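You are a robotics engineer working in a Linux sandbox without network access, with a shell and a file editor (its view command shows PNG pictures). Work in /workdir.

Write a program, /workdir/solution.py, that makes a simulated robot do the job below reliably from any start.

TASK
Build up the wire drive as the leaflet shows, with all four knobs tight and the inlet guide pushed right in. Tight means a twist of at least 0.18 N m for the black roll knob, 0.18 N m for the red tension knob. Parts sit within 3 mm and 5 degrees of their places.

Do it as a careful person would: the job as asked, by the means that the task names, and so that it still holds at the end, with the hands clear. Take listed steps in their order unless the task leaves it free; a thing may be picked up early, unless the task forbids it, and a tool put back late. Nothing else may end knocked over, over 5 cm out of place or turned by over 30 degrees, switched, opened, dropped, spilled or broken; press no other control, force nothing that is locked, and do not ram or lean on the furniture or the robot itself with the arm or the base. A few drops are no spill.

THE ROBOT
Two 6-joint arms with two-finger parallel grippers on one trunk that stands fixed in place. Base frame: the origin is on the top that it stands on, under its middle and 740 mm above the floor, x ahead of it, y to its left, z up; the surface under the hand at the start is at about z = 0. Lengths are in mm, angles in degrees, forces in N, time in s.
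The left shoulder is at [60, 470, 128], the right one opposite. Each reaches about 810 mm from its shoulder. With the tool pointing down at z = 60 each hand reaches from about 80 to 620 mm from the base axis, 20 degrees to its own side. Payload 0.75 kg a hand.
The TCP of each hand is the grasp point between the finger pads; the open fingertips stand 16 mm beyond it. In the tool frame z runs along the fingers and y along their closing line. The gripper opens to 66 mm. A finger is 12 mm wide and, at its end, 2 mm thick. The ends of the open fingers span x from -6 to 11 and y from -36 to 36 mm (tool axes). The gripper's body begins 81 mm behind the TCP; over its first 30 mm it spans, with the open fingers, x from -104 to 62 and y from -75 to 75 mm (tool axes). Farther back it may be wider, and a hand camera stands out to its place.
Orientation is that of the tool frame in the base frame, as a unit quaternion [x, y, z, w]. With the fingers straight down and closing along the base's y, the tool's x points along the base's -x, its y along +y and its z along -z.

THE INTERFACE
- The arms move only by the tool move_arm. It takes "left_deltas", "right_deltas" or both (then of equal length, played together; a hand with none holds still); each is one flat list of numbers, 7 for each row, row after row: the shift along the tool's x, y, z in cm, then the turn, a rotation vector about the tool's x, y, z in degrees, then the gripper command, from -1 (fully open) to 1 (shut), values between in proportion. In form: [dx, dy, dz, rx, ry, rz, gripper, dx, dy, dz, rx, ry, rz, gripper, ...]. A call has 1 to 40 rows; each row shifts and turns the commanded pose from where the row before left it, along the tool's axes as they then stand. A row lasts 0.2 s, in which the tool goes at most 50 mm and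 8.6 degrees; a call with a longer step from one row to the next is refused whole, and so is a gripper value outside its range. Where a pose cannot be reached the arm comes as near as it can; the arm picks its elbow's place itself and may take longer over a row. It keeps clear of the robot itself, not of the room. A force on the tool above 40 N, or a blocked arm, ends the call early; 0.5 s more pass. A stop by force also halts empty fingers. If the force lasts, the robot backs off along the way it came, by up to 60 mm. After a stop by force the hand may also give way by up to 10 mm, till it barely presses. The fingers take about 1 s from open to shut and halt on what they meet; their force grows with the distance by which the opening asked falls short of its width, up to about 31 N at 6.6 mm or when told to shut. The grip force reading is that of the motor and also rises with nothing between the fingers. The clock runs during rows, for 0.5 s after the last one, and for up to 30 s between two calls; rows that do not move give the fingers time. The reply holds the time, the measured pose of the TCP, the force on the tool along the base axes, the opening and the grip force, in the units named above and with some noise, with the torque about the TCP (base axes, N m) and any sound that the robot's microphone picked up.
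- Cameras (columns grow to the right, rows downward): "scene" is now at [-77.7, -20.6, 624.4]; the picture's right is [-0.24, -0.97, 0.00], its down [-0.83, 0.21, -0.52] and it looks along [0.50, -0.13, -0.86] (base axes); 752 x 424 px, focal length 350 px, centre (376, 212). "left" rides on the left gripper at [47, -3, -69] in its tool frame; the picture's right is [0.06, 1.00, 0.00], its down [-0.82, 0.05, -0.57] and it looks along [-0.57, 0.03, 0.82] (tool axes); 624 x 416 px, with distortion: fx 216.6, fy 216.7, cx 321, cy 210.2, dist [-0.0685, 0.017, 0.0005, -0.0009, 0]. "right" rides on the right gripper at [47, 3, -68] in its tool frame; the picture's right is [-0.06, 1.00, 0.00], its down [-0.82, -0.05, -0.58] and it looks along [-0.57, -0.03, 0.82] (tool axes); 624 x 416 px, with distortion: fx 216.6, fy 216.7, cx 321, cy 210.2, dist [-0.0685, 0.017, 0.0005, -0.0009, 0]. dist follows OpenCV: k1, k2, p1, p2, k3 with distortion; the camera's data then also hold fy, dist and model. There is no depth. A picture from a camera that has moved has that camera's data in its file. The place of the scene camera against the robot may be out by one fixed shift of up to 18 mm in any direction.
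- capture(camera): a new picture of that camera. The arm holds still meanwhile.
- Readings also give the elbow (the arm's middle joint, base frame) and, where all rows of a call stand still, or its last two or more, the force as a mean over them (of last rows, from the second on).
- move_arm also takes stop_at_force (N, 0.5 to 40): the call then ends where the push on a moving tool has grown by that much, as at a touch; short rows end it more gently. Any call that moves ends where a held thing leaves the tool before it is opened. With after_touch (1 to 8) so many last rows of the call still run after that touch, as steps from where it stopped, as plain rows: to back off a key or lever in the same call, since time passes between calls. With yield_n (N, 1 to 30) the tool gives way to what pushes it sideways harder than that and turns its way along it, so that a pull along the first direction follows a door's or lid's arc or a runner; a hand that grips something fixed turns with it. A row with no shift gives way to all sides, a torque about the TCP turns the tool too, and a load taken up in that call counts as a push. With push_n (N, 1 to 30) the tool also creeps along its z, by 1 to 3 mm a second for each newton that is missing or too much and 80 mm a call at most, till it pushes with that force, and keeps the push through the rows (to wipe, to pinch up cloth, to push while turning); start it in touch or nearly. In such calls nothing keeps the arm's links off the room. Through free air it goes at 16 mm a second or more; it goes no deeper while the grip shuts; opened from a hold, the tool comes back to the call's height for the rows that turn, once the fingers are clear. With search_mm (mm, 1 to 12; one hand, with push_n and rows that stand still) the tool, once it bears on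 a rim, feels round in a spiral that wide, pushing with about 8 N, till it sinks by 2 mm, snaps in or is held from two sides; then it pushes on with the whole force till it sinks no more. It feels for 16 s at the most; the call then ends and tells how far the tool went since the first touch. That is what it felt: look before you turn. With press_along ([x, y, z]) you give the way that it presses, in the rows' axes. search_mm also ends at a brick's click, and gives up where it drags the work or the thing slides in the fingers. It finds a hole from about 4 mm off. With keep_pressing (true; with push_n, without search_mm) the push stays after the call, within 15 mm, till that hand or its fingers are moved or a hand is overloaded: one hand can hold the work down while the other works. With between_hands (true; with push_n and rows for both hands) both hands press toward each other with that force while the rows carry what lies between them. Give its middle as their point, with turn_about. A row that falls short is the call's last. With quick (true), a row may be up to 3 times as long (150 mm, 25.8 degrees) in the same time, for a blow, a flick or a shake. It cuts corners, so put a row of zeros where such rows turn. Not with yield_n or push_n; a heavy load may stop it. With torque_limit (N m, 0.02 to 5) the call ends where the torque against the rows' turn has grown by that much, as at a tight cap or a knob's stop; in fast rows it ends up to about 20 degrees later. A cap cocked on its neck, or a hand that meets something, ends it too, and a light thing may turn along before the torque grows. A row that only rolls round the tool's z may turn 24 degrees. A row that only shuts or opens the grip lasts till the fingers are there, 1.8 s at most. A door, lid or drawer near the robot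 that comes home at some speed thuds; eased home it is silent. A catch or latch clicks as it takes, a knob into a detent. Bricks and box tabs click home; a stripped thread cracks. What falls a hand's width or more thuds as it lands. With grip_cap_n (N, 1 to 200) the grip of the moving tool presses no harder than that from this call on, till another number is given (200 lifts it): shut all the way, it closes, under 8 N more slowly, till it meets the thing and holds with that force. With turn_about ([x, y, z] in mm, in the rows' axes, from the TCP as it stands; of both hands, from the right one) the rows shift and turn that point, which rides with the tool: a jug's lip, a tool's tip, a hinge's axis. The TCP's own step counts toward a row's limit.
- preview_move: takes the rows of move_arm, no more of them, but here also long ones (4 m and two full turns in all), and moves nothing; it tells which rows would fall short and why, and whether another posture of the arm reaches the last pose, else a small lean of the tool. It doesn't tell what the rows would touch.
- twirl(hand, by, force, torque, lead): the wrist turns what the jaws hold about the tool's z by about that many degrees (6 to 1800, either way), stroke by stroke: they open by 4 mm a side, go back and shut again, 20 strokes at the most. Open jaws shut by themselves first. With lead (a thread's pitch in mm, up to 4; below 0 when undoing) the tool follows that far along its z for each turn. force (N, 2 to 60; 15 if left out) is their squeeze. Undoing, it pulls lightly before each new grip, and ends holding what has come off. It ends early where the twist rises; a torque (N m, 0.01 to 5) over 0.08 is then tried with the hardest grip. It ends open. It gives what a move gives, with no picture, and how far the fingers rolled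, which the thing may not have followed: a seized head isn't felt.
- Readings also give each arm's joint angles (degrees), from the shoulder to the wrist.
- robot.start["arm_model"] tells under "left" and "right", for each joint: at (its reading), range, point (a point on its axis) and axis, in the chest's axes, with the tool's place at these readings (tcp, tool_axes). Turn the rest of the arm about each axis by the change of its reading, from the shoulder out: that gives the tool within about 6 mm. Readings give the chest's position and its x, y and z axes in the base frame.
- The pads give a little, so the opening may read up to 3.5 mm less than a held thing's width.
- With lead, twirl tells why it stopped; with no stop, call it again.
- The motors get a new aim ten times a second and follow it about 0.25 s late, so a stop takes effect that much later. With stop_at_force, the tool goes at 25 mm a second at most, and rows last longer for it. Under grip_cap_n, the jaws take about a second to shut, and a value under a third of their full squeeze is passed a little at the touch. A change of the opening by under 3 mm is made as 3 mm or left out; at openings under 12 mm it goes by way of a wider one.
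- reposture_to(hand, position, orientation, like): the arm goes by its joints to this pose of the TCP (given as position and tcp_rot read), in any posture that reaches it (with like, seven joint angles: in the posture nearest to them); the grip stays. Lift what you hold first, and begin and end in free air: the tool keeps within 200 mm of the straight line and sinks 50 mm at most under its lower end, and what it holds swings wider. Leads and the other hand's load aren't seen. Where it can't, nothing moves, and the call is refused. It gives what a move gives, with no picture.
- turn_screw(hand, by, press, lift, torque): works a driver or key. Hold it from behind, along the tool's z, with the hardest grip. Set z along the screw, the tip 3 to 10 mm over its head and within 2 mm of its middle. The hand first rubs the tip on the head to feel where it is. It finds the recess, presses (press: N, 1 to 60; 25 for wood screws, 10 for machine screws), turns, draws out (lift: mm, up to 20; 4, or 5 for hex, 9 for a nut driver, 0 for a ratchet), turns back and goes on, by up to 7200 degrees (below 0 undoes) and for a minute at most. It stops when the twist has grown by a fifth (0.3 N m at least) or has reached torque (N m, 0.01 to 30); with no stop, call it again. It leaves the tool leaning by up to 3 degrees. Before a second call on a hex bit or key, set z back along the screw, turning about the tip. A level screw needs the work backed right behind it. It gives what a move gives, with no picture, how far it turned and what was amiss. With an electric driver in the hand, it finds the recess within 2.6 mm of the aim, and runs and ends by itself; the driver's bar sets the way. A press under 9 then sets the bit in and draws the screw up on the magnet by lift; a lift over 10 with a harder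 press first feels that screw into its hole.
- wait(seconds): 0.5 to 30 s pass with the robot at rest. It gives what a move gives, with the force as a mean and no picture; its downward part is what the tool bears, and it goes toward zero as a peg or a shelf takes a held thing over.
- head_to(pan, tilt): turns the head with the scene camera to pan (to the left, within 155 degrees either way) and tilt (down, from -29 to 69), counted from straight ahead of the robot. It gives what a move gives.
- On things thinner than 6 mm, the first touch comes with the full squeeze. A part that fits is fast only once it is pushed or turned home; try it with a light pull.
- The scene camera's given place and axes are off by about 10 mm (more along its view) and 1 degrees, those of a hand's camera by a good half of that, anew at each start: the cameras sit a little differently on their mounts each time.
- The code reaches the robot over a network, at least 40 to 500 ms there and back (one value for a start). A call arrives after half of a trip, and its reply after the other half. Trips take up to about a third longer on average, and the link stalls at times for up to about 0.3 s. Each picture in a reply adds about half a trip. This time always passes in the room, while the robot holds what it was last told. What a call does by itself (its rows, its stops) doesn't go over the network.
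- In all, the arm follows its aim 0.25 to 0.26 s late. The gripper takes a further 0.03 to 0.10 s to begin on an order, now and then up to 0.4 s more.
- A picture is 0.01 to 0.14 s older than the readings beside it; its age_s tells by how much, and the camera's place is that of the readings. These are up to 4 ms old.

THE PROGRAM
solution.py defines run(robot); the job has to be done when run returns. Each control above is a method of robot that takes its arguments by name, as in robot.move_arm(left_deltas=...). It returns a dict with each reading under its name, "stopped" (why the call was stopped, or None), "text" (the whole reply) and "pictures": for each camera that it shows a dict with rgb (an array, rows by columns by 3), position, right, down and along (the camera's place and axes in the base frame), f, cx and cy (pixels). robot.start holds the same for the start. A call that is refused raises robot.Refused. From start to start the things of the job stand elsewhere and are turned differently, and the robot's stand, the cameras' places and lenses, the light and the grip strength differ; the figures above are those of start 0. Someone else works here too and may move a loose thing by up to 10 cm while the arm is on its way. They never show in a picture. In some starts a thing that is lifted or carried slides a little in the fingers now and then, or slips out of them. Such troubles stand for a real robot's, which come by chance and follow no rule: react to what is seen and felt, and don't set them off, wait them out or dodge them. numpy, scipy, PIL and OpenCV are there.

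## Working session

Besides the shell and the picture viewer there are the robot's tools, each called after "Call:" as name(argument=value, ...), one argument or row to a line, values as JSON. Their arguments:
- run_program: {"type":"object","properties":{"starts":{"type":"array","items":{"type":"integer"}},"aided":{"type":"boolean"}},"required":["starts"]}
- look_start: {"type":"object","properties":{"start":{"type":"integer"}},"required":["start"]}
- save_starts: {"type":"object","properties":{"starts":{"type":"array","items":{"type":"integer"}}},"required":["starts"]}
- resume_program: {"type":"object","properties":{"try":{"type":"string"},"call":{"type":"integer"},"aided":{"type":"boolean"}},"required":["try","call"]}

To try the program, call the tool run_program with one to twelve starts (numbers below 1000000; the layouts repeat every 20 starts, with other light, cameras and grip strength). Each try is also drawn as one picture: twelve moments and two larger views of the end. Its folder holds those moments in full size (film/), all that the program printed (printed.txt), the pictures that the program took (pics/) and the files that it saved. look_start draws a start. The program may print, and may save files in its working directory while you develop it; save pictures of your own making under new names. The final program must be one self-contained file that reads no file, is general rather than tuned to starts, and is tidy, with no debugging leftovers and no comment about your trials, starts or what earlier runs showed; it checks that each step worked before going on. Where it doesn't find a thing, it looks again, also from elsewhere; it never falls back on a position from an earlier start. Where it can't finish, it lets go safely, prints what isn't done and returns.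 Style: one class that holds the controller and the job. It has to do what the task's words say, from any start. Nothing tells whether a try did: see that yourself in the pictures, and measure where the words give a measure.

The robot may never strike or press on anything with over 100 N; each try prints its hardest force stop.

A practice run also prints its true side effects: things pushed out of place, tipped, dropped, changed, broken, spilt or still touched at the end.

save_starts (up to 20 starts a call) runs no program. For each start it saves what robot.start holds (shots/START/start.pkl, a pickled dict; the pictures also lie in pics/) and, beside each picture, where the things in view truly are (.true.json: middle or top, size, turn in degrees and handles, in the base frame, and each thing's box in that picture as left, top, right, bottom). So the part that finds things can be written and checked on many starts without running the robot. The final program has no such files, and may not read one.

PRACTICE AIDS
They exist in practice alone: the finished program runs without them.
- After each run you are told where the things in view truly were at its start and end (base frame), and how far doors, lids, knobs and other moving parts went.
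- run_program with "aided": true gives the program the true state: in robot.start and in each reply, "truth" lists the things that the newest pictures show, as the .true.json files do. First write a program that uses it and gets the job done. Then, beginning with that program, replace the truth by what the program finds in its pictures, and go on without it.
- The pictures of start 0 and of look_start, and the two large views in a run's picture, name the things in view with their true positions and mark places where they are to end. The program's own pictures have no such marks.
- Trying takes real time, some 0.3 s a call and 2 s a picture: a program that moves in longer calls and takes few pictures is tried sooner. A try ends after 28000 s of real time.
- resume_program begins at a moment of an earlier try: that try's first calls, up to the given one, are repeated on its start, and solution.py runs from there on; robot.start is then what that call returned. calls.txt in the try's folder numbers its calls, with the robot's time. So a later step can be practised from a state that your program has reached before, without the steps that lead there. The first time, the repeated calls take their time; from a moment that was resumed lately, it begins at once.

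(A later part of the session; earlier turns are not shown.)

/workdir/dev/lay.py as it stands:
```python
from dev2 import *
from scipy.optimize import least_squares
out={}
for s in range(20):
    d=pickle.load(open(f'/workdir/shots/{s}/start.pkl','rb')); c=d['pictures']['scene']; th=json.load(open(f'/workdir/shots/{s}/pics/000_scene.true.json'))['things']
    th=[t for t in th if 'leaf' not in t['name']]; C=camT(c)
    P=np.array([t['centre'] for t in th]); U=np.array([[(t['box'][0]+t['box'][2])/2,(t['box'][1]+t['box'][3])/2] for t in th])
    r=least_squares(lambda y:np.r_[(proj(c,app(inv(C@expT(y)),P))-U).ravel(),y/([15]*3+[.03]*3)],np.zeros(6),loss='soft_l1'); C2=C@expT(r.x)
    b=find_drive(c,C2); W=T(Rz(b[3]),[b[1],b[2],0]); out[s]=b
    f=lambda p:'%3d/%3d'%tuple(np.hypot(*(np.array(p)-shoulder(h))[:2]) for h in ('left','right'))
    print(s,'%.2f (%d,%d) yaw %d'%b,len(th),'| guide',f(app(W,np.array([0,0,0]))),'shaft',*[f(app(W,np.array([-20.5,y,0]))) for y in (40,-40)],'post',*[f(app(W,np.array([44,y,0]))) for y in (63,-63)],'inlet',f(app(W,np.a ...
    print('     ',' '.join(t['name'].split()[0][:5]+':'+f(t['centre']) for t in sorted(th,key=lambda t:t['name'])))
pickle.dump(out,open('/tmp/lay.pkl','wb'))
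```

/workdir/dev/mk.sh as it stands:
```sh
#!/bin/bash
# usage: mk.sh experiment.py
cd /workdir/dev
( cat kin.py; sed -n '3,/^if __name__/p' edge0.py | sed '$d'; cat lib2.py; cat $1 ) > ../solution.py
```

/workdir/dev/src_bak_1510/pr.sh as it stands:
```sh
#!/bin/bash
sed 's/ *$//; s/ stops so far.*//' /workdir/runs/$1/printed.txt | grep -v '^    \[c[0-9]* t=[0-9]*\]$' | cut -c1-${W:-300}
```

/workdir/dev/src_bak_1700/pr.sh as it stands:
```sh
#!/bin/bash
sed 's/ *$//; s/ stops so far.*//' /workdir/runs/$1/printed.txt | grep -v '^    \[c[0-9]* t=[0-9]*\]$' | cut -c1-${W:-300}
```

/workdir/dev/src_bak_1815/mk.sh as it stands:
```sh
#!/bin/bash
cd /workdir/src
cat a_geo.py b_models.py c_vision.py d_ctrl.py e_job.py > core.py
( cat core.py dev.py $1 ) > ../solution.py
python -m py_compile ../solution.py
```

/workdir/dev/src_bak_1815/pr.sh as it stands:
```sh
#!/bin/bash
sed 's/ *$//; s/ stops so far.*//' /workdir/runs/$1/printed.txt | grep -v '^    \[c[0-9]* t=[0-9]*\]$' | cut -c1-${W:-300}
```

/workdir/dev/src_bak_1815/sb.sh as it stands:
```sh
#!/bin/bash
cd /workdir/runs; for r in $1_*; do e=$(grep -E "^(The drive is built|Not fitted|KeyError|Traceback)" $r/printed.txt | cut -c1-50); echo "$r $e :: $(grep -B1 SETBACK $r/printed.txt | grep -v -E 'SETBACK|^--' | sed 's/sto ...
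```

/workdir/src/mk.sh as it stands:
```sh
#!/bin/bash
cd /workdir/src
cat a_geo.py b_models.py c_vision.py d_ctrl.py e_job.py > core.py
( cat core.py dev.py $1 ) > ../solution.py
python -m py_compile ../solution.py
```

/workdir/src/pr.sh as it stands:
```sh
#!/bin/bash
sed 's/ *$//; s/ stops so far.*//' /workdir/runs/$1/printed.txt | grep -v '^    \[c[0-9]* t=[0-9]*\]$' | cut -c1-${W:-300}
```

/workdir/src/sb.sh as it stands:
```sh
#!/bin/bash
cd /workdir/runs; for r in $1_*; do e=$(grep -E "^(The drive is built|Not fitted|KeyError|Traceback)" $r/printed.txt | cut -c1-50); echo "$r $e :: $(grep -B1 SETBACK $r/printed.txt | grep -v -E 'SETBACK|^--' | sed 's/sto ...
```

```bash
cd /workdir/src; cp -r /workdir/src /workdir/dev/src_bak_1850; ./mk.sh e6.py; cat e6.py; cat lay.py | head -40; timeout 550 python lay.py 2>&1 | tail -30
```

```text
def experiment(b): b.build()
from du import *
import time
class R: start={}
class B(WireDriveBuilder):
    def allowed(s,h,st): return st[0][1] if st else None
def layout(s):
    b=B(R); v,_=shot(s,'scene'); v['like']=likenesses(v['rgb'],wood_tone(v)); D=find_drive(v)[0]; b.state[:4]=D[0,3]+2,D[1,3],0,0; b.leaflet=placed(LEAFLET,find_leaflet(v)[0]); b.sc=find_drive(v)[1],find_leaflet(v)[1]
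    for c in ('scene','left','right'):
        for k in (s,s+20,s+40):
            for t in json.load(open(f'/workdir/shots/{k}/pics/000_{c}.true.json'))['things']:
                if t['name'] in KIND:
                    p=dict(kind=truepose(t)[0],pose=truepose(t)[1],score=.8)
                    if not any(overlap(p,o) for o in b.loose): b.loose.append(p)
    return b
if __name__=='__main__':
  for s in ([int(x) for x in sys.argv[1:]] or range(20)):
    b=layout(s); out=[]; t0=time.time(); n=len(b.loose)
    for st in STEPS:
        o=''
        for k in range(5):
            p=b.choose(st)
            if p is None: o+='NONE'; break
            o+=('['+p['part']['kind']+']' if p['part']['kind']!=st['kind'] else '')+'%s%.0f'%(p['hand'][0],p['cost'])+('/%.0f'%tilt_of(p['take']@DOWN) if tilt_of(p['take']@DOWN)>20 else '')+('*' if p['grip']['width'] in (29.8,46.8) else ''); b.forget(p['part'])
            if not p.get('staging'): break
            o+='>'; b.loose.append(dict(p['part'],pose=p['put']@p['grip']['pose']))
        out.append(o); b.fitted+=placed(SHAPES[st['kind']],st['seat']); b.steps.pop(0)
    print(s,b.state[:2].round(),np.round(b.sc,2),n,' '.join(out),'%.0fs'%(time.time()-t0),[(p['kind'],p['pose'][:2,3].round()) for p in b.loose],flush=True)
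0 [ 290. -100.] [0.77 0.76] 12 r2 l0 l5>r0 r2 r2 r0 r0 r3 r4 r0 r1 l1/24 5s []
1 [340.   0.] [0.77 0.77] 12 l2 l0 l1 l2 r2 r5>l0 r0 r6 r7 r5>l0 r0 l1 14s []
2 [ 340. -100.] [0.73 0.78] 12 r0 l1 r5 r2 l7>r2 r0 r0 r4 r10*>r3 r1 r2 l1/24 8s []
3 [290. -50.] [0.73 0.81] 12 l2 l0 l1/24 l2 r2 r0 r2 r3 r3 r2 r1 l4 4s []
4 [ 340. -100.] [0.73 0.82] 12 l5/24 r0 r3 l2 l7>r2 r0 r0 r3 r5 r6>r0 r6>r0 l1/24 13s []
5 [340.   0.] [0.77 0.7 ] 12 l1 l0 r0 l2 l2 r5>l0 r3 r5 r7 r5>l0 r1 l1/24 14s []
6 [240. -50.] [0.74 0.74] 12 l11/41>r1 l0 l10/40>l1 r2 l2 r0 r0 r3 r5 r0 r7/24>r0 l4 9s []
7 [ 340. -100.] [0.77 0.75] 12 r3 l1 l5>r0 r2 r4/24 r0 r0 r3 r10>r3 r0 r7>r0 l1/24 8s []
8 [340.   0.] [0.74 0.64] 12 l1 l0 l1 l2 l2 r5>l0 r0 r6 r7 r5>l0 r1 l1 15s []
9 [342.  50.] [0.75 0.6 ] 12 l0 l0 l2 l2 l2 r5>l0 r1 r8>l3 r8>l3 r5>l0 r4 l1 13s []
10 [290.  50.] [0.79 0.8 ] 12 l1 l0 l0 l2 l5 l6>l0 r0 r9 r15*>r6 r8>l1 r0 l2 15s []
11 [340.   0.] [0.77 0.81] 12 l2 l0 r0 l2 l2 r5>l0 r0 r5 r13>l5 r5>l0 r0 l1 13s []
12 [340.   0.] [0.78 0.83] 12 l4/24 l0 l1 l2 r2 r5>l0 r0 r6 r7 r5>l0 r1 l1 14s []
13 [290. -50.] [0.78 0.78] 12 l2 l0 r0 l2 l4/24 r0 r0 r3 r4 r3 r6>r0 l1/24 7s []
14 [340.   0.] [0.74 0.77] 12 l6 l0 l1 l2 l2 r5>l0 r0 r5 r11>l5 r5>l0 r0 l1 19s []
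15 [340.   0.] [0.78 0.83] 12 l1 l0 l1 l2 r2 r5>l0 r0 r6 r6 r5>l0 r0 l5 14s []
16 [340.   0.] [0.77 0.75] 12 l1 l0 l1 l2 l4/24 r5>l0 r0 r5 r7 r5>l0 r0 l3 14s []
17 [ 340. -100.] [0.75 0.64] 12 r3 l1 r1/24 r2 l7>r2 r0 r1 r3 r9 r1 r2 l1/24 5s []
18 [ 340. -100.] [0.77 0.75] 12 r2 r1 l6>r0 r2 l7>r2 r0 r0 r4 r3 r0 r0 l1/24 7s []
19 [ 290. -100.] [0.76 0.81] 12 r3 r0 r3/24 l2 r2 r0 r0 r3 r7 r1 r5>r0 l3/24 7s []
```

Call:
run_program(
  starts=[176,177,178,179,180,181,182,183,184,185,186,187],
)

```text
start 176: the program ran to its end; ended at 1420 s after 793 calls; force stops 0; side effects: none; picture: runs/034_start176/film.png
truly, at the start (base frame, mm): centre guide middle [284.0, 217.0, 17.0], turned -90.0 degrees; inlet guide middle [223.0, 288.0, 8.0], turned 80.0 degrees; drive gear middle [312.0, 327.0, 12.0], turned 74.0 degrees; blue feed roll middle [229.0, 41.0, 7.0], turned -174.0 degrees; pressure arm middle [204.0, -51.0, 14.0], turned -90.0 degrees; drive gear middle [378.0, 157.0, 12.0], turned -35.0 degrees; blue feed roll middle [99.0, 20.0, 7.0], turned -108.0 degrees; pressure arm middle [544.0, -350.0, 14.0], turned 142.0 degrees; black roll knob middle [399.0, -181.0, 10.0], turned -45.0 degrees; red tension knob middle [247.0, -180.0, 14.0], turned -145.0 degrees; black roll knob middle [406.0, -305.0, 10.0], turned -85.0 degrees; red tension knob middle [147.0, -219.0, 14.0], turned -66.0 degrees; wire drive leaflet middle [596.0, -53.0, 133.0], turned -99.0 degrees
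truly, at the end (base frame, mm): centre guide middle [340.0, 0.0, 67.0], turned 90.0 degrees; inlet guide middle [340.0, 93.0, 69.0], turned -16.0 degrees; drive gear middle [320.0, 40.0, 64.0], turned -14.0 degrees; blue feed roll middle [320.0, 40.0, 69.0], turned 97.0 degrees; pressure arm middle [369.0, 40.0, 64.0], turned -90.0 degrees; drive gear middle [320.0, -40.0, 64.0], turned -135.0 degrees; blue feed roll middle [320.0, -40.0, 69.0], turned -50.0 degrees; pressure arm middle [369.0, -40.0, 64.0], turned -89.0 degrees; black roll knob middle [319.0, 40.0, 85.0], turned 37.0 degrees; red tension knob middle [384.0, 63.0, 86.0], turned -175.0 degrees; black roll knob middle [319.0, -40.0, 85.0], turned 114.0 degrees; red tension knob middle [384.0, -63.0, 86.0], turned 124.0 degrees

start 177: the program ran to its end; ended at 1565 s after 744 calls; force stops 1, the hardest at 40 N; side effects: none; picture: runs/034_start177/film.png
truly, at the start (base frame, mm): centre guide middle [186.0, 73.0, 17.0], turned 177.0 degrees; inlet guide middle [326.0, 93.0, 8.0], turned 91.0 degrees; drive gear middle [92.0, -77.0, 12.0], turned -27.0 degrees; blue feed roll middle [152.0, -159.0, 7.0], turned 18.0 degrees; pressure arm middle [479.0, -30.0, 14.0], turned -163.0 degrees; drive gear middle [146.0, 210.0, 12.0], turned -149.0 degrees; blue feed roll middle [414.0, 212.0, 7.0], turned 132.0 degrees; pressure arm middle [404.0, -389.0, 14.0], turned 110.0 degrees; black roll knob middle [366.0, -266.0, 10.0], turned 62.0 degrees; red tension knob middle [204.0, -277.0, 14.0], turned 89.0 degrees; black roll knob middle [223.0, -341.0, 10.0], turned -84.0 degrees; red tension knob middle [157.0, -297.0, 14.0], turned -37.0 degrees; wire drive leaflet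 middle [655.0, -60.0, 133.0], turned -91.0 degrees
truly, at the end (base frame, mm): centre guide middle [340.0, -100.0, 67.0], turned 93.0 degrees; inlet guide middle [340.0, -7.0, 69.0], turned -4.0 degrees; drive gear middle [319.0, -140.0, 64.0], turned -102.0 degrees; blue feed roll middle [320.0, -61.0, 69.0], turned 34.0 degrees; pressure arm middle [369.0, -140.0, 64.0], turned -90.0 degrees; drive gear middle [320.0, -60.0, 64.0], turned -44.0 degrees; blue feed roll middle [319.0, -140.0, 69.0], turned 131.0 degrees; pressure arm middle [369.0, -59.0, 64.0], turned -90.0 degrees; black roll knob middle [320.0, -60.0, 85.0], turned 170.0 degrees; red tension knob middle [384.0, -37.0, 86.0], turned -81.0 degrees; black roll knob middle [320.0, -140.0, 85.0], turned 106.0 degrees; red tension knob middle [384.0, -163.0, 86.0], turned 114.0 degrees

start 178: the program ran to its end; ended at 1433 s after 713 calls; force stops 0; side effects: none; picture: runs/034_start178/film.png
truly, at the start (base frame, mm): centre guide middle [272.0, 76.0, 17.0], turned -56.0 degrees; inlet guide middle [163.0, 99.0, 8.0], turned 69.0 degrees; drive gear middle [88.0, 164.0, 12.0], turned -71.0 degrees; blue feed roll middle [503.0, -63.0, 7.0], turned 178.0 degrees; pressure arm middle [440.0, -293.0, 14.0], turned -8.0 degrees; drive gear middle [160.0, 30.0, 12.0], turned -178.0 degrees; blue feed roll middle [390.0, 127.0, 7.0], turned -93.0 degrees; pressure arm middle [260.0, -467.0, 14.0], turned -171.0 degrees; black roll knob middle [254.0, -228.0, 10.0], turned -74.0 degrees; red tension knob middle [183.0, -213.0, 14.0], turned 87.0 degrees; black roll knob middle [455.0, -382.0, 10.0], turned -89.0 degrees; red tension knob middle [281.0, -353.0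, 14.0], turned -9.0 degrees; wire drive leaflet middle [665.0, -156.0, 133.0], turned -90.0 degrees
truly, at the end (base frame, mm): centre guide middle [340.0, -99.0, 67.0], turned 89.0 degrees; inlet guide middle [340.0, -7.0, 69.0], turned -26.0 degrees; drive gear middle [319.0, -140.0, 64.0], turned 40.0 degrees; blue feed roll middle [320.0, -60.0, 69.0], turned -141.0 degrees; pressure arm middle [369.0, -60.0, 64.0], turned -90.0 degrees; drive gear middle [320.0, -60.0, 64.0], turned 107.0 degrees; blue feed roll middle [319.0, -140.0, 69.0], turned -72.0 degrees; pressure arm middle [369.0, -139.0, 64.0], turned -90.0 degrees; black roll knob middle [320.0, -60.0, 85.0], turned 113.0 degrees; red tension knob middle [384.0, -37.0, 86.0], turned -74.0 degrees; black roll knob middle [320.0, -140.0, 85.0], turned 106.0 degrees; red tension knob middle [384.0, -163.0, 86.0], turned 174.0 degrees

start 179: the program ran to its end; ended at 1231 s after 690 calls; force stops 0; side effects: none; picture: runs/034_start179/film.png
truly, at the start (base frame, mm): centre guide middle [186.0, 1.0, 17.0], turned -22.0 degrees; inlet guide middle [99.0, 30.0, 8.0], turned 60.0 degrees; drive gear middle [418.0, -35.0, 12.0], turned 105.0 degrees; blue feed roll middle [134.0, -78.0, 7.0], turned -114.0 degrees; pressure arm middle [423.0, -447.0, 14.0], turned -137.0 degrees; drive gear middle [258.0, 159.0, 12.0], turned -22.0 degrees; blue feed roll middle [366.0, 52.0, 7.0], turned -63.0 degrees; pressure arm middle [49.0, -236.0, 14.0], turned 173.0 degrees; black roll knob middle [263.0, -293.0, 10.0], turned -32.0 degrees; red tension knob middle [125.0, -159.0, 14.0], turned -41.0 degrees; black roll knob middle [177.0, -243.0, 10.0], turned -72.0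 degrees; red tension knob middle [258.0, -420.0, 14.0], turned 16.0 degrees; wire drive leaflet middle [603.0, -151.0, 133.0], turned -89.0 degrees
truly, at the end (base frame, mm): centre guide middle [290.0, -100.0, 67.0], turned 90.0 degrees; inlet guide middle [290.0, -7.0, 69.0], turned -148.0 degrees; drive gear middle [270.0, -60.0, 64.0], turned 131.0 degrees; blue feed roll middle [269.0, -139.0, 69.0], turned -179.0 degrees; pressure arm middle [319.0, -60.0, 64.0], turned -90.0 degrees; drive gear middle [269.0, -140.0, 64.0], turned -35.0 degrees; blue feed roll middle [270.0, -59.0, 69.0], turned 8.0 degrees; pressure arm middle [319.0, -140.0, 64.0], turned -90.0 degrees; black roll knob middle [269.0, -60.0, 85.0], turned 168.0 degrees; red tension knob middle [334.0, -163.0, 86.0], turned -19.0 degrees; black roll knob middle [269.0, -140.0, 85.0], turned 123.0 degrees; red tension knob middle [334.0, -37.0, 86.0], turned -151.0 degrees; wire drive leaflet middle [603.0, -151.0, 133.0], turned -89.0 degrees

start 180: the program ran to its end; ended at 1301 s after 679 calls; force stops 0; side effects: none; picture: runs/034_start180/film.png
truly, at the start (base frame, mm): centre guide middle [194.0, 51.0, 17.0], turned -174.0 degrees; inlet guide middle [227.0, 163.0, 8.0], turned 127.0 degrees; drive gear middle [297.0, 121.0, 12.0], turned 83.0 degrees; blue feed roll middle [435.0, -188.0, 7.0], turned 120.0 degrees; pressure arm middle [340.0, -267.0, 14.0], turned 73.0 degrees; drive gear middle [402.0, 235.0, 12.0], turned -21.0 degrees; blue feed roll middle [448.0, -11.0, 7.0], turned 177.0 degrees; pressure arm middle [431.0, -351.0, 14.0], turned -103.0 degrees; black roll knob middle [175.0, -125.0, 10.0], turned -13.0 degrees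; red tension knob middle [257.0, -285.0, 14.0], turned -173.0 degrees; black roll knob middle [331.0, -354.0, 10.0], turned -91.0 degrees; red tension knob middle [136.0, -279.0, 14.0], turned -172.0 degrees; wire drive leaflet middle [603.0, -126.0, 133.0], turned -89.0 degrees
truly, at the end (base frame, mm): centre guide middle [290.0, -100.0, 67.0], turned 89.0 degrees; inlet guide middle [290.0, -7.0, 69.0], turned -131.0 degrees; drive gear middle [269.0, -140.0, 64.0], turned 87.0 degrees; blue feed roll middle [269.0, -60.0, 69.0], turned 165.0 degrees; pressure arm middle [319.0, -140.0, 64.0], turned -90.0 degrees; drive gear middle [269.0, -60.0, 64.0], turned -108.0 degrees; blue feed roll middle [269.0, -140.0, 69.0], turned -171.0 degrees; pressure arm middle [319.0, -60.0, 64.0], turned -90.0 degrees; black roll knob middle [270.0, -140.0, 85.0], turned -174.0 degrees; red tension knob middle [334.0, -37.0, 86.0], turned 27.0 degrees; black roll knob middle [269.0, -60.0, 85.0], turned 114.0 degrees; red tension knob middle [334.0, -163.0, 86.0], turned -119.0 degrees; wire drive leaflet middle [603.0, -126.0, 133.0], turned -89.0 degrees

start 181: the program ran to its end; ended at 1458 s after 778 calls; force stops 0; side effects: none; picture: runs/034_start181/film.png
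truly, at the start (base frame, mm): centre guide middle [122.0, 147.0, 17.0], turned 84.0 degrees; inlet guide middle [271.0, 155.0, 8.0], turned 75.0 degrees; drive gear middle [430.0, 232.0, 12.0], turned 82.0 degrees; blue feed roll middle [438.0, -136.0, 7.0], turned 7.0 degrees; pressure arm middle [573.0, -322.0, 14.0], turned -5.0 degrees; drive gear middle [442.0, 347.0, 12.0], turned 94.0 degrees; blue feed roll middle [357.0, 275.0, 7.0], turned 7.0 degrees; pressure arm middle [145.0, -169.0, 14.0], turned -109.0 degrees; black roll knob middle [241.0, -92.0, 10.0], turned -90.0 degrees; red tension knob middle [284.0, -243.0, 14.0], turned -93.0 degrees; black roll knob middle [356.0, -183.0, 10.0], turned -116.0 degrees; red tension knob middle [382.0, -237.0, 14.0], turned -147.0 degrees; wire drive leaflet middle [604.0, 3.0, 133.0], turned -88.0 degrees
truly, at the end (base frame, mm): centre guide middle [340.0, 0.0, 67.0], turned -90.0 degrees; inlet guide middle [340.0, 93.0, 69.0], turned -12.0 degrees; drive gear middle [319.0, 40.0, 64.0], turned -11.0 degrees; blue feed roll middle [320.0, 40.0, 69.0], turned 54.0 degrees; pressure arm middle [369.0, -40.0, 64.0], turned -90.0 degrees; drive gear middle [319.0, -40.0, 64.0], turned 15.0 degrees; blue feed roll middle [319.0, -39.0, 69.0], turned -77.0 degrees; pressure arm middle [369.0, 40.0, 64.0], turned -90.0 degrees; black roll knob middle [320.0, 40.0, 85.0], turned -10.0 degrees; red tension knob middle [384.0, -63.0, 86.0], turned 101.0 degrees; black roll knob middle [320.0, -40.0, 85.0], turned 84.0 degrees; red tension knob middle [384.0, 63.0, 86.0], turned -175.0 degrees

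start 182: the program ran to its end; ended at 1208 s after 697 calls; force stops 0; side effects: none; picture: runs/034_start182/film.png
truly, at the start (base frame, mm): centre guide middle [213.0, -22.0, 17.0], turned 108.0 degrees; inlet guide middle [214.0, 82.0, 8.0], turned 124.0 degrees; drive gear middle [330.0, 205.0, 12.0], turned -8.0 degrees; blue feed roll middle [431.0, 134.0, 7.0], turned 83.0 degrees; pressure arm middle [223.0, -149.0, 14.0], turned -85.0 degrees; drive gear middle [446.0, 24.0, 12.0], turned -158.0 degrees; blue feed roll middle [155.0, -30.0, 7.0], turned -169.0 degrees; pressure arm middle [431.0, -336.0, 14.0], turned -4.0 degrees; black roll knob middle [341.0, -294.0, 10.0], turned -112.0 degrees; red tension knob middle [336.0, -229.0, 14.0], turned -55.0 degrees; black roll knob middle [295.0, -360.0, 10.0], turned -68.0 degrees; red tension knob middle [171.0, -287.0, 14.0], turned -62.0 degrees; wire drive leaflet middle [625.0, -95.0, 133.0], turned -96.0 degrees
truly, at the end (base frame, mm): centre guide middle [340.0, -100.0, 67.0], turned 92.0 degrees; inlet guide middle [340.0, -7.0, 69.0], turned -159.0 degrees; drive gear middle [319.0, -60.0, 64.0], turned -76.0 degrees; blue feed roll middle [319.0, -140.0, 69.0], turned 24.0 degrees; pressure arm middle [369.0, -140.0, 64.0], turned -90.0 degrees; drive gear middle [320.0, -140.0, 64.0], turned 172.0 degrees; blue feed roll middle [319.0, -60.0, 69.0], turned 176.0 degrees; pressure arm middle [369.0, -60.0, 64.0], turned -90.0 degrees; black roll knob middle [320.0, -60.0, 85.0], turned 85.0 degrees; red tension knob middle [384.0, -163.0, 86.0], turned 39.0 degrees; black roll knob middle [319.0, -140.0, 85.0], turned 121.0 degrees; red tension knob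 middle [384.0, -37.0, 86.0], turned -6.0 degrees

start 183: the program ran to its end; ended at 1385 s after 732 calls; force stops 0; side effects: none; picture: runs/034_start183/film.png
truly, at the start (base frame, mm): centre guide middle [184.0, 113.0, 17.0], turned -159.0 degrees; inlet guide middle [103.0, 204.0, 8.0], turned 72.0 degrees; drive gear middle [402.0, 74.0, 12.0], turned -111.0 degrees; blue feed roll middle [146.0, -31.0, 7.0], turned 65.0 degrees; pressure arm middle [407.0, -269.0, 14.0], turned -45.0 degrees; drive gear middle [319.0, 311.0, 12.0], turned 41.0 degrees; blue feed roll middle [261.0, 194.0, 7.0], turned 164.0 degrees; pressure arm middle [429.0, -145.0, 14.0], turned 147.0 degrees; black roll knob middle [318.0, -194.0, 10.0], turned 70.0 degrees; red tension knob middle [199.0, -236.0, 14.0], turned 60.0 degrees; black roll knob middle [279.0, -262.0, 10.0], turned 41.0 degrees; red tension knob middle [181.0, -297.0, 14.0], turned -66.0 degrees; wire drive leaflet middle [602.0, 2.0, 133.0], turned -89.0 degrees
truly, at the end (base frame, mm): centre guide middle [290.0, -50.0, 67.0], turned -89.0 degrees; inlet guide middle [290.0, 43.0, 69.0], turned -59.0 degrees; drive gear middle [269.0, -90.0, 64.0], turned 147.0 degrees; blue feed roll middle [269.0, -90.0, 69.0], turned -12.0 degrees; pressure arm middle [319.0, -9.0, 64.0], turned -90.0 degrees; drive gear middle [270.0, -10.0, 64.0], turned -40.0 degrees; blue feed roll middle [270.0, -10.0, 69.0], turned 77.0 degrees; pressure arm middle [319.0, -90.0, 64.0], turned -91.0 degrees; black roll knob middle [270.0, -90.0, 85.0], turned 148.0 degrees; red tension knob middle [334.0, 13.0, 86.0], turned -96.0 degrees; black roll knob middle [269.0, -10.0, 85.0],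 turned -112.0 degrees; red tension knob middle [334.0, -113.0, 86.0], turned 118.0 degrees

start 184: the program ran to its end; ended at 1430 s after 774 calls; force stops 0; side effects: none; picture: runs/034_start184/film.png
truly, at the start (base frame, mm): centre guide middle [101.0, 48.0, 17.0], turned -3.0 degrees; inlet guide middle [220.0, 134.0, 8.0], turned 86.0 degrees; drive gear middle [219.0, -42.0, 12.0], turned 134.0 degrees; blue feed roll middle [369.0, 114.0, 7.0], turned 60.0 degrees; pressure arm middle [180.0, -260.0, 14.0], turned 48.0 degrees; drive gear middle [446.0, -4.0, 12.0], turned 180.0 degrees; blue feed roll middle [484.0, 213.0, 7.0], turned -111.0 degrees; pressure arm middle [400.0, -428.0, 14.0], turned 66.0 degrees; black roll knob middle [368.0, -275.0, 10.0], turned 72.0 degrees; red tension knob middle [255.0, -130.0, 14.0], turned 18.0 degrees; black roll knob middle [269.0, -227.0, 10.0], turned 74.0 degrees; red tension knob middle [228.0, -370.0, 14.0], turned -63.0 degrees; wire drive leaflet middle [636.0, -154.0, 133.0], turned -97.0 degrees
truly, at the end (base frame, mm): centre guide middle [340.0, -100.0, 67.0], turned 91.0 degrees; inlet guide middle [340.0, -7.0, 69.0], turned -110.0 degrees; drive gear middle [320.0, -60.0, 64.0], turned -138.0 degrees; blue feed roll middle [319.0, -60.0, 69.0], turned -3.0 degrees; pressure arm middle [368.0, -140.0, 64.0], turned -90.0 degrees; drive gear middle [320.0, -140.0, 64.0], turned -123.0 degrees; blue feed roll middle [319.0, -140.0, 69.0], turned -96.0 degrees; pressure arm middle [369.0, -60.0, 64.0], turned -90.0 degrees; black roll knob middle [319.0, -140.0, 85.0], turned -107.0 degrees; red tension knob middle [384.0, -37.0, 86.0], turned -150.0 degrees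; black roll knob middle [319.0, -60.0, 85.0], turned -134.0 degrees; red tension knob middle [384.0, -163.0, 86.0], turned 148.0 degrees

start 185: the program ran to its end; ended at 1400 s after 777 calls; force stops 0; side effects: none; picture: runs/034_start185/film.png
truly, at the start (base frame, mm): centre guide middle [167.0, 142.0, 17.0], turned 17.0 degrees; inlet guide middle [333.0, 146.0, 8.0], turned 112.0 degrees; drive gear middle [352.0, 336.0, 12.0], turned -158.0 degrees; blue feed roll middle [484.0, 63.0, 7.0], turned 157.0 degrees; pressure arm middle [200.0, -278.0, 14.0], turned 179.0 degrees; drive gear middle [218.0, -50.0, 12.0], turned 2.0 degrees; blue feed roll middle [152.0, 253.0, 7.0], turned 88.0 degrees; pressure arm middle [496.0, -388.0, 14.0], turned 115.0 degrees; black roll knob middle [380.0, -140.0, 10.0], turned 49.0 degrees; red tension knob middle [255.0, -105.0, 14.0], turned 1.0 degrees; black roll knob middle [349.0, -274.0, 10.0], turned 64.0 degrees; red tension knob middle [282.0, -195.0, 14.0], turned -40.0 degrees; wire drive leaflet middle [644.0, -41.0, 133.0], turned -96.0 degrees
truly, at the end (base frame, mm): centre guide middle [340.0, 0.0, 67.0], turned -91.0 degrees; inlet guide middle [340.0, 93.0, 69.0], turned -12.0 degrees; drive gear middle [319.0, 40.0, 64.0], turned 110.0 degrees; blue feed roll middle [319.0, 41.0, 69.0], turned 147.0 degrees; pressure arm middle [368.0, -40.0, 64.0], turned -90.0 degrees; drive gear middle [319.0, -40.0, 64.0], turned 62.0 degrees; blue feed roll middle [320.0, -41.0, 69.0], turned 178.0 degrees; pressure arm middle [369.0, 40.0, 64.0], turned -90.0 degrees; black roll knob middle [319.0, -40.0, 85.0], turned 140.0 degrees; red tension knob middle [384.0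, 63.0, 86.0], turned -29.0 degrees; black roll knob middle [320.0, 40.0, 85.0], turned 143.0 degrees; red tension knob middle [384.0, -63.0, 86.0], turned 148.0 degrees

start 186: the program ran to its end; ended at 568 s after 304 calls; force stops 8, the hardest at 64 N; side effects: none; picture: runs/034_start186/film.png
truly, at the start (base frame, mm): centre guide middle [85.0, 68.0, 17.0], turned 70.0 degrees; inlet guide middle [98.0, 214.0, 8.0], turned 60.0 degrees; drive gear middle [231.0, 155.0, 12.0], turned -24.0 degrees; blue feed roll middle [364.0, -186.0, 7.0], turned 9.0 degrees; pressure arm middle [212.0, -401.0, 14.0], turned -112.0 degrees; drive gear middle [21.0, 114.0, 12.0], turned -134.0 degrees; blue feed roll middle [334.0, 59.0, 7.0], turned 36.0 degrees; pressure arm middle [438.0, -444.0, 14.0], turned 76.0 degrees; black roll knob middle [246.0, -210.0, 10.0], turned 171.0 degrees; red tension knob middle [75.0, -139.0, 14.0], turned -48.0 degrees; black roll knob middle [277.0, -270.0, 10.0], turned -167.0 degrees; red tension knob middle [152.0, -198.0, 14.0], turned -81.0 degrees; wire drive leaflet middle [536.0, -43.0, 133.0], turned -91.0 degrees
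truly, at the end (base frame, mm): centre guide middle [240.0, -50.0, 67.0], turned -91.0 degrees; inlet guide middle [98.0, 214.0, 8.0], turned 60.0 degrees; drive gear middle [220.0, -10.0, 64.0], turned -103.0 degrees; blue feed roll middle [364.0, -186.0, 7.0], turned 9.0 degrees; pressure arm middle [212.0, -401.0, 14.0], turned -112.0 degrees; drive gear middle [219.0, -90.0, 64.0], turned -74.0 degrees; blue feed roll middle [334.0, 59.0, 7.0], turned 36.0 degrees; pressure arm middle [438.0, -444.0, 14.0], turned 76.0 degrees; black roll knob middle [246.0, -210.0, 10.0], turned 171.0 degrees; red tension knob middle [75.0, -139.0, 14.0], turned -48.0 degrees; black roll knob middle [277.0, -270.0, 10.0], turned -167.0 degrees; red tension knob middle [152.0, -198.0, 14.0], turned -81.0 degrees

start 187: the program ran to its end; ended at 1391 s after 810 calls; force stops 0; side effects: none; picture: runs/034_start187/film.png
truly, at the start (base frame, mm): centre guide middle [313.0, 94.0, 17.0], turned 127.0 degrees; inlet guide middle [318.0, 159.0, 8.0], turned 68.0 degrees; drive gear middle [455.0, 58.0, 12.0], turned -74.0 degrees; blue feed roll middle [180.0, -63.0, 7.0], turned -103.0 degrees; pressure arm middle [512.0, -400.0, 14.0], turned -73.0 degrees; drive gear middle [414.0, 183.0, 12.0], turned 40.0 degrees; blue feed roll middle [149.0, 124.0, 7.0], turned 99.0 degrees; pressure arm middle [494.0, -37.0, 14.0], turned -90.0 degrees; black roll knob middle [466.0, -244.0, 10.0], turned -65.0 degrees; red tension knob middle [185.0, -139.0, 14.0], turned 110.0 degrees; black roll knob middle [342.0, -272.0, 10.0], turned 98.0 degrees; red tension knob middle [166.0, -358.0, 14.0], turned 81.0 degrees; wire drive leaflet middle [659.0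, -15.0, 133.0], turned -90.0 degrees
truly, at the end (base frame, mm): centre guide middle [340.0, -99.0, 67.0], turned -92.0 degrees; inlet guide middle [340.0, -7.0, 69.0], turned -57.0 degrees; drive gear middle [320.0, -140.0, 64.0], turned -17.0 degrees; blue feed roll middle [320.0, -59.0, 69.0], turned -73.0 degrees; pressure arm middle [369.0, -60.0, 64.0], turned -89.0 degrees; drive gear middle [320.0, -60.0, 64.0], turned -16.0 degrees; blue feed roll middle [319.0, -140.0, 69.0], turned 70.0 degrees; pressure arm middle [369.0, -140.0, 64.0], turned -89.0 degrees; black roll knob middle [320.0, -140.0, 85.0], turned 118.0 degrees; red tension knob middle [384.0, -37.0, 86.0], turned -57.0 degrees; black roll knob middle [320.0, -60.0, 85.0], turned -121.0 degrees; red tension knob middle [384.0, -163.0, 86.0], turned -77.0 degrees
```

```bash
cd /workdir/src; ./sb.sh 034; W=260 ./pr.sh 034_start186 | tail -120
```

```text
034_start176 The drive is built. ::  1 pressure arm: DROP; 2 pressure arm: is not in the fingers; drops 3 tw 0.33 0.34 0.39 0.37 
034_start177 The drive is built. ::  drops 0 tw 0.34 0.36 0.30 0.39 
034_start178 The drive is built. ::  1 feed roll: DROP; drops 1 tw 0.33 0.37 0.33 0.42 
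034_start179 The drive is built. ::  drops 0 tw 0.34 0.33 0.37 0.33 
034_start180 The drive is built. ::  1 centre guide: it does not show how sits in the fingers; drops 0 tw 0.34 0.33 0.37 0.43 
034_start181 The drive is built. ::  drops 0 tw 0.37 0.35 0.33 0.34 
034_start182 The drive is built. ::  drops 0 tw 0.36 0.34 0.38 0.35 
034_start183 The drive is built. ::  1 gear: DROP; 1 gear: the fingers did not get hold of the part; drops 1 tw 0.35 0.40 0.30 0.33 
034_start184 The drive is built. ::  1 red knob: the fingers slipped on the knob; drops 0 tw 0.37 0.28 0.36 0.41 
034_start185 The drive is built. ::  1 pressure arm: a pose is out of reach of the right arm; drops 1 tw 0.38 0.35 0.35 0.34 
034_start186 Not fitted: gear, feed roll, feed roll, black knob ::  1 gear: is not seen to be home; 1 gear: stopped in row 31 (left hand): the force on the to; 6 gear: stopped in row 3 (left hand): the force on the too; 1 gear: the left hand has no clear way; 1 gear: stopped in row 4 (left hand): the force on the too; drops 0 tw 
034_start187 The drive is built. ::  drops 0 tw 0.34 0.37 0.34 0.29 
  #11 calibrated left [0.72 0.7  0.7  0.77 0.83 0.72 0.76 0.59 0.49]
  #22 calibrated right [0.78 0.79 0.91 0.88 0.9  0.89 0.77 0.85 0.91]
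  #23 survey set() [('pressur', 225.0, -408.0, 0.91), ('pressur', 424.0, -443.0, 0.9), ('gear', 16.0, 112.0, 0.93), ('gear', 227.0, 154.0, 0.87), ('inlet g', 96.0, 216.0, 0.79), ('black k', 243.0, -211.0, 0.76), ('red kno', 72.0, -140.0, 0.75), ('black k', 275
  #23 == STEP centre guide [ 0.  0. 50.] t=152
  #23 plan left centre guide cost 14.9 STAGE tilt 33 [83.61 70.49 35.43] [380.     6.14  35.41]
  #24 loose [('centre guide', array([82.28, 69.26, -0.46]), 160, 0.58)]
  #24 at grasp [-0.32  0.68  0.23 -0.06 -0.15 -0.07]
  #25 held centre guide share 0.81 [-0.58 -0.16  0.47  0.2   0.28 -0.55] w 14.7
  #25 set down [379.41  -1.28   2.71   0.18  -0.37 179.83] [1.5, -0.8, 6.5]
  #26 loose [('centre guide', array([379.01,  -4.12,   0.24]), 180, 0.49)]
  #26 plan right centre guide cost 2.1 fit tilt 12 [378.9   -4.12  35.13] [236.51 -49.96  84.81]
  #27 loose [('centre guide', array([379.15,  -1.98,   0.63]), 0, 0.86)]
  #27 at grasp [ 0.72 -0.11  0.04  0.08  0.01  0.  ]
  #28 held centre guide share 0.78 [ 0.16  0.11 -0.77 -0.05 -0.5  -0.04] w 32.8
  #29 held centre guide share 0.89 [-0.73 -0.02  0.61  0.02  1.34  0.09] w 32.8
  #30 held centre guide share 0.93 [-0.22 -0.09  0.15 -0.04  0.41 -0.06] w 32.8
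  #30 drive right share 0.78 wide 0.77 [-0.02 -0.01  0.04 -0.04  0.03  0.02]
  #30 lined [ 1.17  0.36 11.92  0.38  0.39  0.12] 1.2
  #30 lined [-1.4   0.44 11.71  0.04  0.36  0.09] 1.5
  #30 lined [ 0.22  0.04 10.01 -0.27  0.01 -0.17] 0.2
    [c124 t=258] the right: [0.3, 0.8, 0.0]
  #31 held centre guide share 0.86 [-0.17 -0.12  0.24  0.03  0.13  0.  ] w 32.8
  #31 pressed [ 0.16 -0.89 -0.36 -0.14 -0.21 -0.5 ] [-3.0, -8.7, 11.0]
  #32 seated 0.2 share 0.88
  #32 == STEP gear [-20.5  40.   52. ] t=265
  #32 plan left gear cost 0.0 fit tilt 0 [230.17 153.56  28.95] [216.04 -13.32  81.05]
  #33 loose [('gear', array([227.41, 155.73,   0.1 ]), 0, 0.78)]
  #33 at grasp [ 0.72  0.07  0.86 -0.21 -0.04  0.21]
  #34 held gear share 0.62 [-0.3  -0.01 -0.42 -0.05  0.2  -0.  ] w 21.1
  #35 held gear share 0.52 [ 0.01  0.05 -0.   -0.03  0.02  0.02] w 21.1
  #35 drive left share 0.69 wide 0.71 [ 0.16  0.   -0.04 -0.02 -0.16  0.06]
  #36 held gear share 0.43 [ 0.04 -0.   -0.18 -0.01  0.1  -0.  ] w 21.1
  #36 drive left share 0.69 wide 0.71 [ 0.2   0.03 -0.12 -0.03 -0.23  0.09]
  #36 lined [-0.64  0.43 34.58  0.11  0.09 -0.12] 0.8
    [c157 t=325] the left: [-0.1, -1.0, -0.3]
  #37 held gear share 0.37 [ 0.93 -0.03 -1.41  0.15  0.96 -0.01] w 20.8
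  #37 pressed [-0.32  0.6   1.74  0.72 -0.39  2.32] [3.2, 7.8, 11.8]
  #38 held gear share 0.44 [ 0.73  0.04 -0.61  0.03  0.28  0.02] w 20.8
  #38 worked 5 [-1.01  0.83  2.32  1.28  0.26  1.34] [-0.2, 18.8, 9.2]
  #39 held gear share 0.45 [ 0.37 -0.01  0.02 -0.06  0.46 -0.  ] w 20.8
  #39 worked 8 [-0.92  0.72  2.26  1.09  0.65  1.26] [-1.2, 21.1, 7.1]
  #40 held gear share 0.41 [ 2.84 -0.   -0.01 -0.01  0.3   0.  ] w 20.6
  #40 worked 10 [-0.78  0.69  2.3   1.31  0.21  1.28] [0.0, 17.6, 7.4]
  #41 drive left share 0.70 wide 0.74 [ 0.17  0.09 -0.06  0.02 -0.16  0.1 ]
  #41 seated 0.6 share 0.36
  #42 drive left share 0.74 wide 0.74 [ 0.12  0.08 -0.07  0.07 -0.19  0.09]
  #42 seated 0.5 share 0.40
  #42 == STEP gear [-20.5 -40.   52. ] t=351
  #42 plan left gear cost 10.6 STAGE tilt 40 [ 30.93 118.49  25.62] [172.76 123.42  26.17]
  #43 loose [('gear', array([ 18.41, 114.8 ,  -0.01]), 0, 0.87)]
  #43 at grasp [-0.6   0.72  0.79 -0.03 -0.14 -0.01]
  #44 held gear share 0.59 [ 0.01  0.04  0.52 -0.07 -0.35 -0.04] w 21.3
  #44 set down [159.22 119.94   0.99   0.2    0.06  15.05] [-0.8, 1.8, 6.1]
  #45 loose [('gear', array([159.16, 119.91,   0.34]), 15, 0.64)]
  #45 plan left gear cost 1.1 fit tilt 12 [159.26 119.94  30.73] [216.21 -89.72  82.38]
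  #46 loose [('gear', array([159.35, 120.92,  -0.15]), 15, 0.82)]
  #46 at grasp [ 0.17 -0.7   1.14  0.31 -0.09 -0.19]
  #47 held gear share 0.84 [ 0.2   0.02 -0.84  0.19  0.16 -0.09] w 21.3
  #48 held gear share 0.69 [-0.1   0.06  0.26  0.11  0.76 -0.04] w 21.3
  #48 drive left share 0.69 wide 0.70 [ 0.06  0.12  0.15  0.15 -0.03 -0.03]
  #49 held gear share 0.67 [ 0.03  0.03 -0.08  0.1   0.25 -0.05] w 21.3
  #49 drive left share 0.68 wide 0.68 [ 0.1   0.29  0.23  0.21 -0.05 -0.06]
  #49 lined [-0.71 -0.01 28.39 -0.06  0.23  0.17] 0.7
    [c220 t=439] the left: [0.0, 0.4, 0.2]
  #50 held gear share 0.51 [-0.17  0.04 -0.26  0.06  2.15 -0.02] w 21.3
  #50 pressed [-0.41  0.8   0.88  0.9  -0.84 -0.07] [-0.4, 4.4, 12.5]
  #51 seated 0.6 share 0.35
  #52 drive left share 0.78 wide 0.78 [ 0.03  0.05  0.09  0.1   0.01 -0.05]
  #52 seated 1.5 share 0.35
  #53 drive left share 0.79 wide 0.79 [ 0.03  0.1   0.08  0.12 -0.03 -0.01]
  #53 seated -0.2 share 0.32
gear: the part is not seen to be home
  #53 SETBACK
  #54 drive left share 0.73 wide 0.74 [ 0.04  0.3   0.16  0.11  0.   -0.05]
  #54 seated 0.7 share 0.34
  #55 drive left share 0.77 wide 0.77 [ 0.05 -0.02  0.05  0.04 -0.01 -0.06]
  #55 seated 0.6 share 0.36
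  #56 drive left share 0.75 wide 0.74 [ 0.   -0.04  0.04  0.12  0.06 -0.07]
  #56 seated 1.7 share 0.27
  #57 survey {'gear'} [('pressur', 424.0, -443.0, 0.92), ('pressur', 225.0, -408.0, 0.91), ('inlet g', 96.0, 216.0, 0.83), ('red kno', 71.0, -140.0, 0.78), ('black k', 243.0, -211.0, 0.77), ('black k', 275.0, -272.0, 0.75), ('red kno', 149.0, -200.0, 0.74), ('
  #58 survey left 400 330 {'gear'} 19
  #59 survey left 430 120 set() 20
  #59 plan left gear leaning by 25 about 0 cost 8.3 STAGE tilt 32 [672.87 235.34  25.8 ] [275.45 144.55  25.2 ]
    [c264 t=517] row 31 (left hand): the force on the tool passed its limit at 40 N (the readings are from after the stop)
gear: stopped in row 31 (left hand): the force on the tool passed its limit at 40 N (the readings are from after the stop); the commanded pose is now the measured one
  #59 SETBACK
  #59 plan left gear leaning by 25 about 0 cost 9.3 STAGE tilt 32 [672.87 235.34  25.8 ] [275.45 144.55  25.2 ]
    [c269 t=522] row 3 (left hand): the force on the tool passed its limit at 46 N (the readings are from after the stop)
gear: stopped in row 3 (left hand): the force on the tool passed its limit at 46 N (the readings are from after the stop); the commanded pose is now the measured one
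  #59 SETBACK
  #59 plan left gear leaning by 25 about 0 cost 10.8 STAGE tilt 24 [668.35 236.08  23.38] [230.82 140.    22.46]
    [c274 t=528] row 3 (left hand): the force on the tool passed its limit at 58 N (the readings are from after the stop)
gear: stopped in row 3 (left hand): the force on the tool passed its limit at 58 N (the readings are from after the stop); the commanded pose is now the measured one
  #59 SETBACK
  #59 plan left gear leaning by 25 about 0 cost 11.8 STAGE tilt 24 [668.35 236.08  23.38] [230.82 140.    22.46]
    [c279 t=534] row 3 (left hand): the force on the tool passed its limit at 48 N (the readings are from after the stop)
gear: stopped in row 3 (left hand): the force on the tool passed its limit at 48 N (the readings are from after the stop); the commanded pose is now the measured one
  #59 SETBACK
  #59 plan left gear leaning by 25 about 0 cost 12.3 STAGE tilt 32 [672.87 235.34  25.8 ] [275.45 144.55  25.2 ]
    [c284 t=539] row 3 (left hand): the force on the tool passed its limit at 50 N (the readings are from after the stop)
gear: stopped in row 3 (left hand): the force on the tool passed its limit at 50 N (the readings are from after the stop); the commanded pose is now the measured one
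  #59 SETBACK
  #59 plan left gear leaning by 25 about 0 cost 14.8 STAGE tilt 24 [668.35 236.08  23.38] [230.82 140.    22.46]
    [c289 t=544] row 3 (left hand): the force on the tool passed its limit at 59 N (the readings are from after the stop)
gear: stopped in row 3 (left hand): the force on the tool passed its limit at 59 N (the readings are from after the stop); the commanded pose is now the measured one
  #59 SETBACK
  #59 plan left gear leaning by 25 about 0 cost 17.3 STAGE tilt 32 [672.87 235.34  25.8 ] [275.45 144.55  25.2 ]
    [c294 t=549] row 3 (left hand): the force on the tool passed its limit at 61 N (the readings are from after the stop)
gear: stopped in row 3 (left hand): the force on the tool passed its limit at 61 N (the readings are from after the stop); the commanded pose is now the measured one
  #59 SETBACK
  #59 plan left gear leaning by 25 about 0 cost 19.8 STAGE tilt 24 [668.35 236.08  23.38] [230.82 140.    22.46]
gear: the left hand has no clear way
  #59 SETBACK
  #59 plan left gear leaning by 25 about 0 cost 24.3 STAGE tilt 32 [672.87 235.34  25.8 ] [275.45 144.55  25.2 ]
    [c302 t=559] row 4 (left hand): the force on the tool passed its limit at 64 N (the readings are from after the stop)
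gear: stopped in row 4 (left hand): the force on the tool passed its limit at 64 N (the readings are from after the stop); the commanded pose is now the measured one
  #59 SETBACK
Stopped: the gear could not be fitted.
Not fitted: gear, feed roll, feed roll, black knob, black knob, pressure arm, pressure arm, red knob, red knob, inlet guide.
END
```

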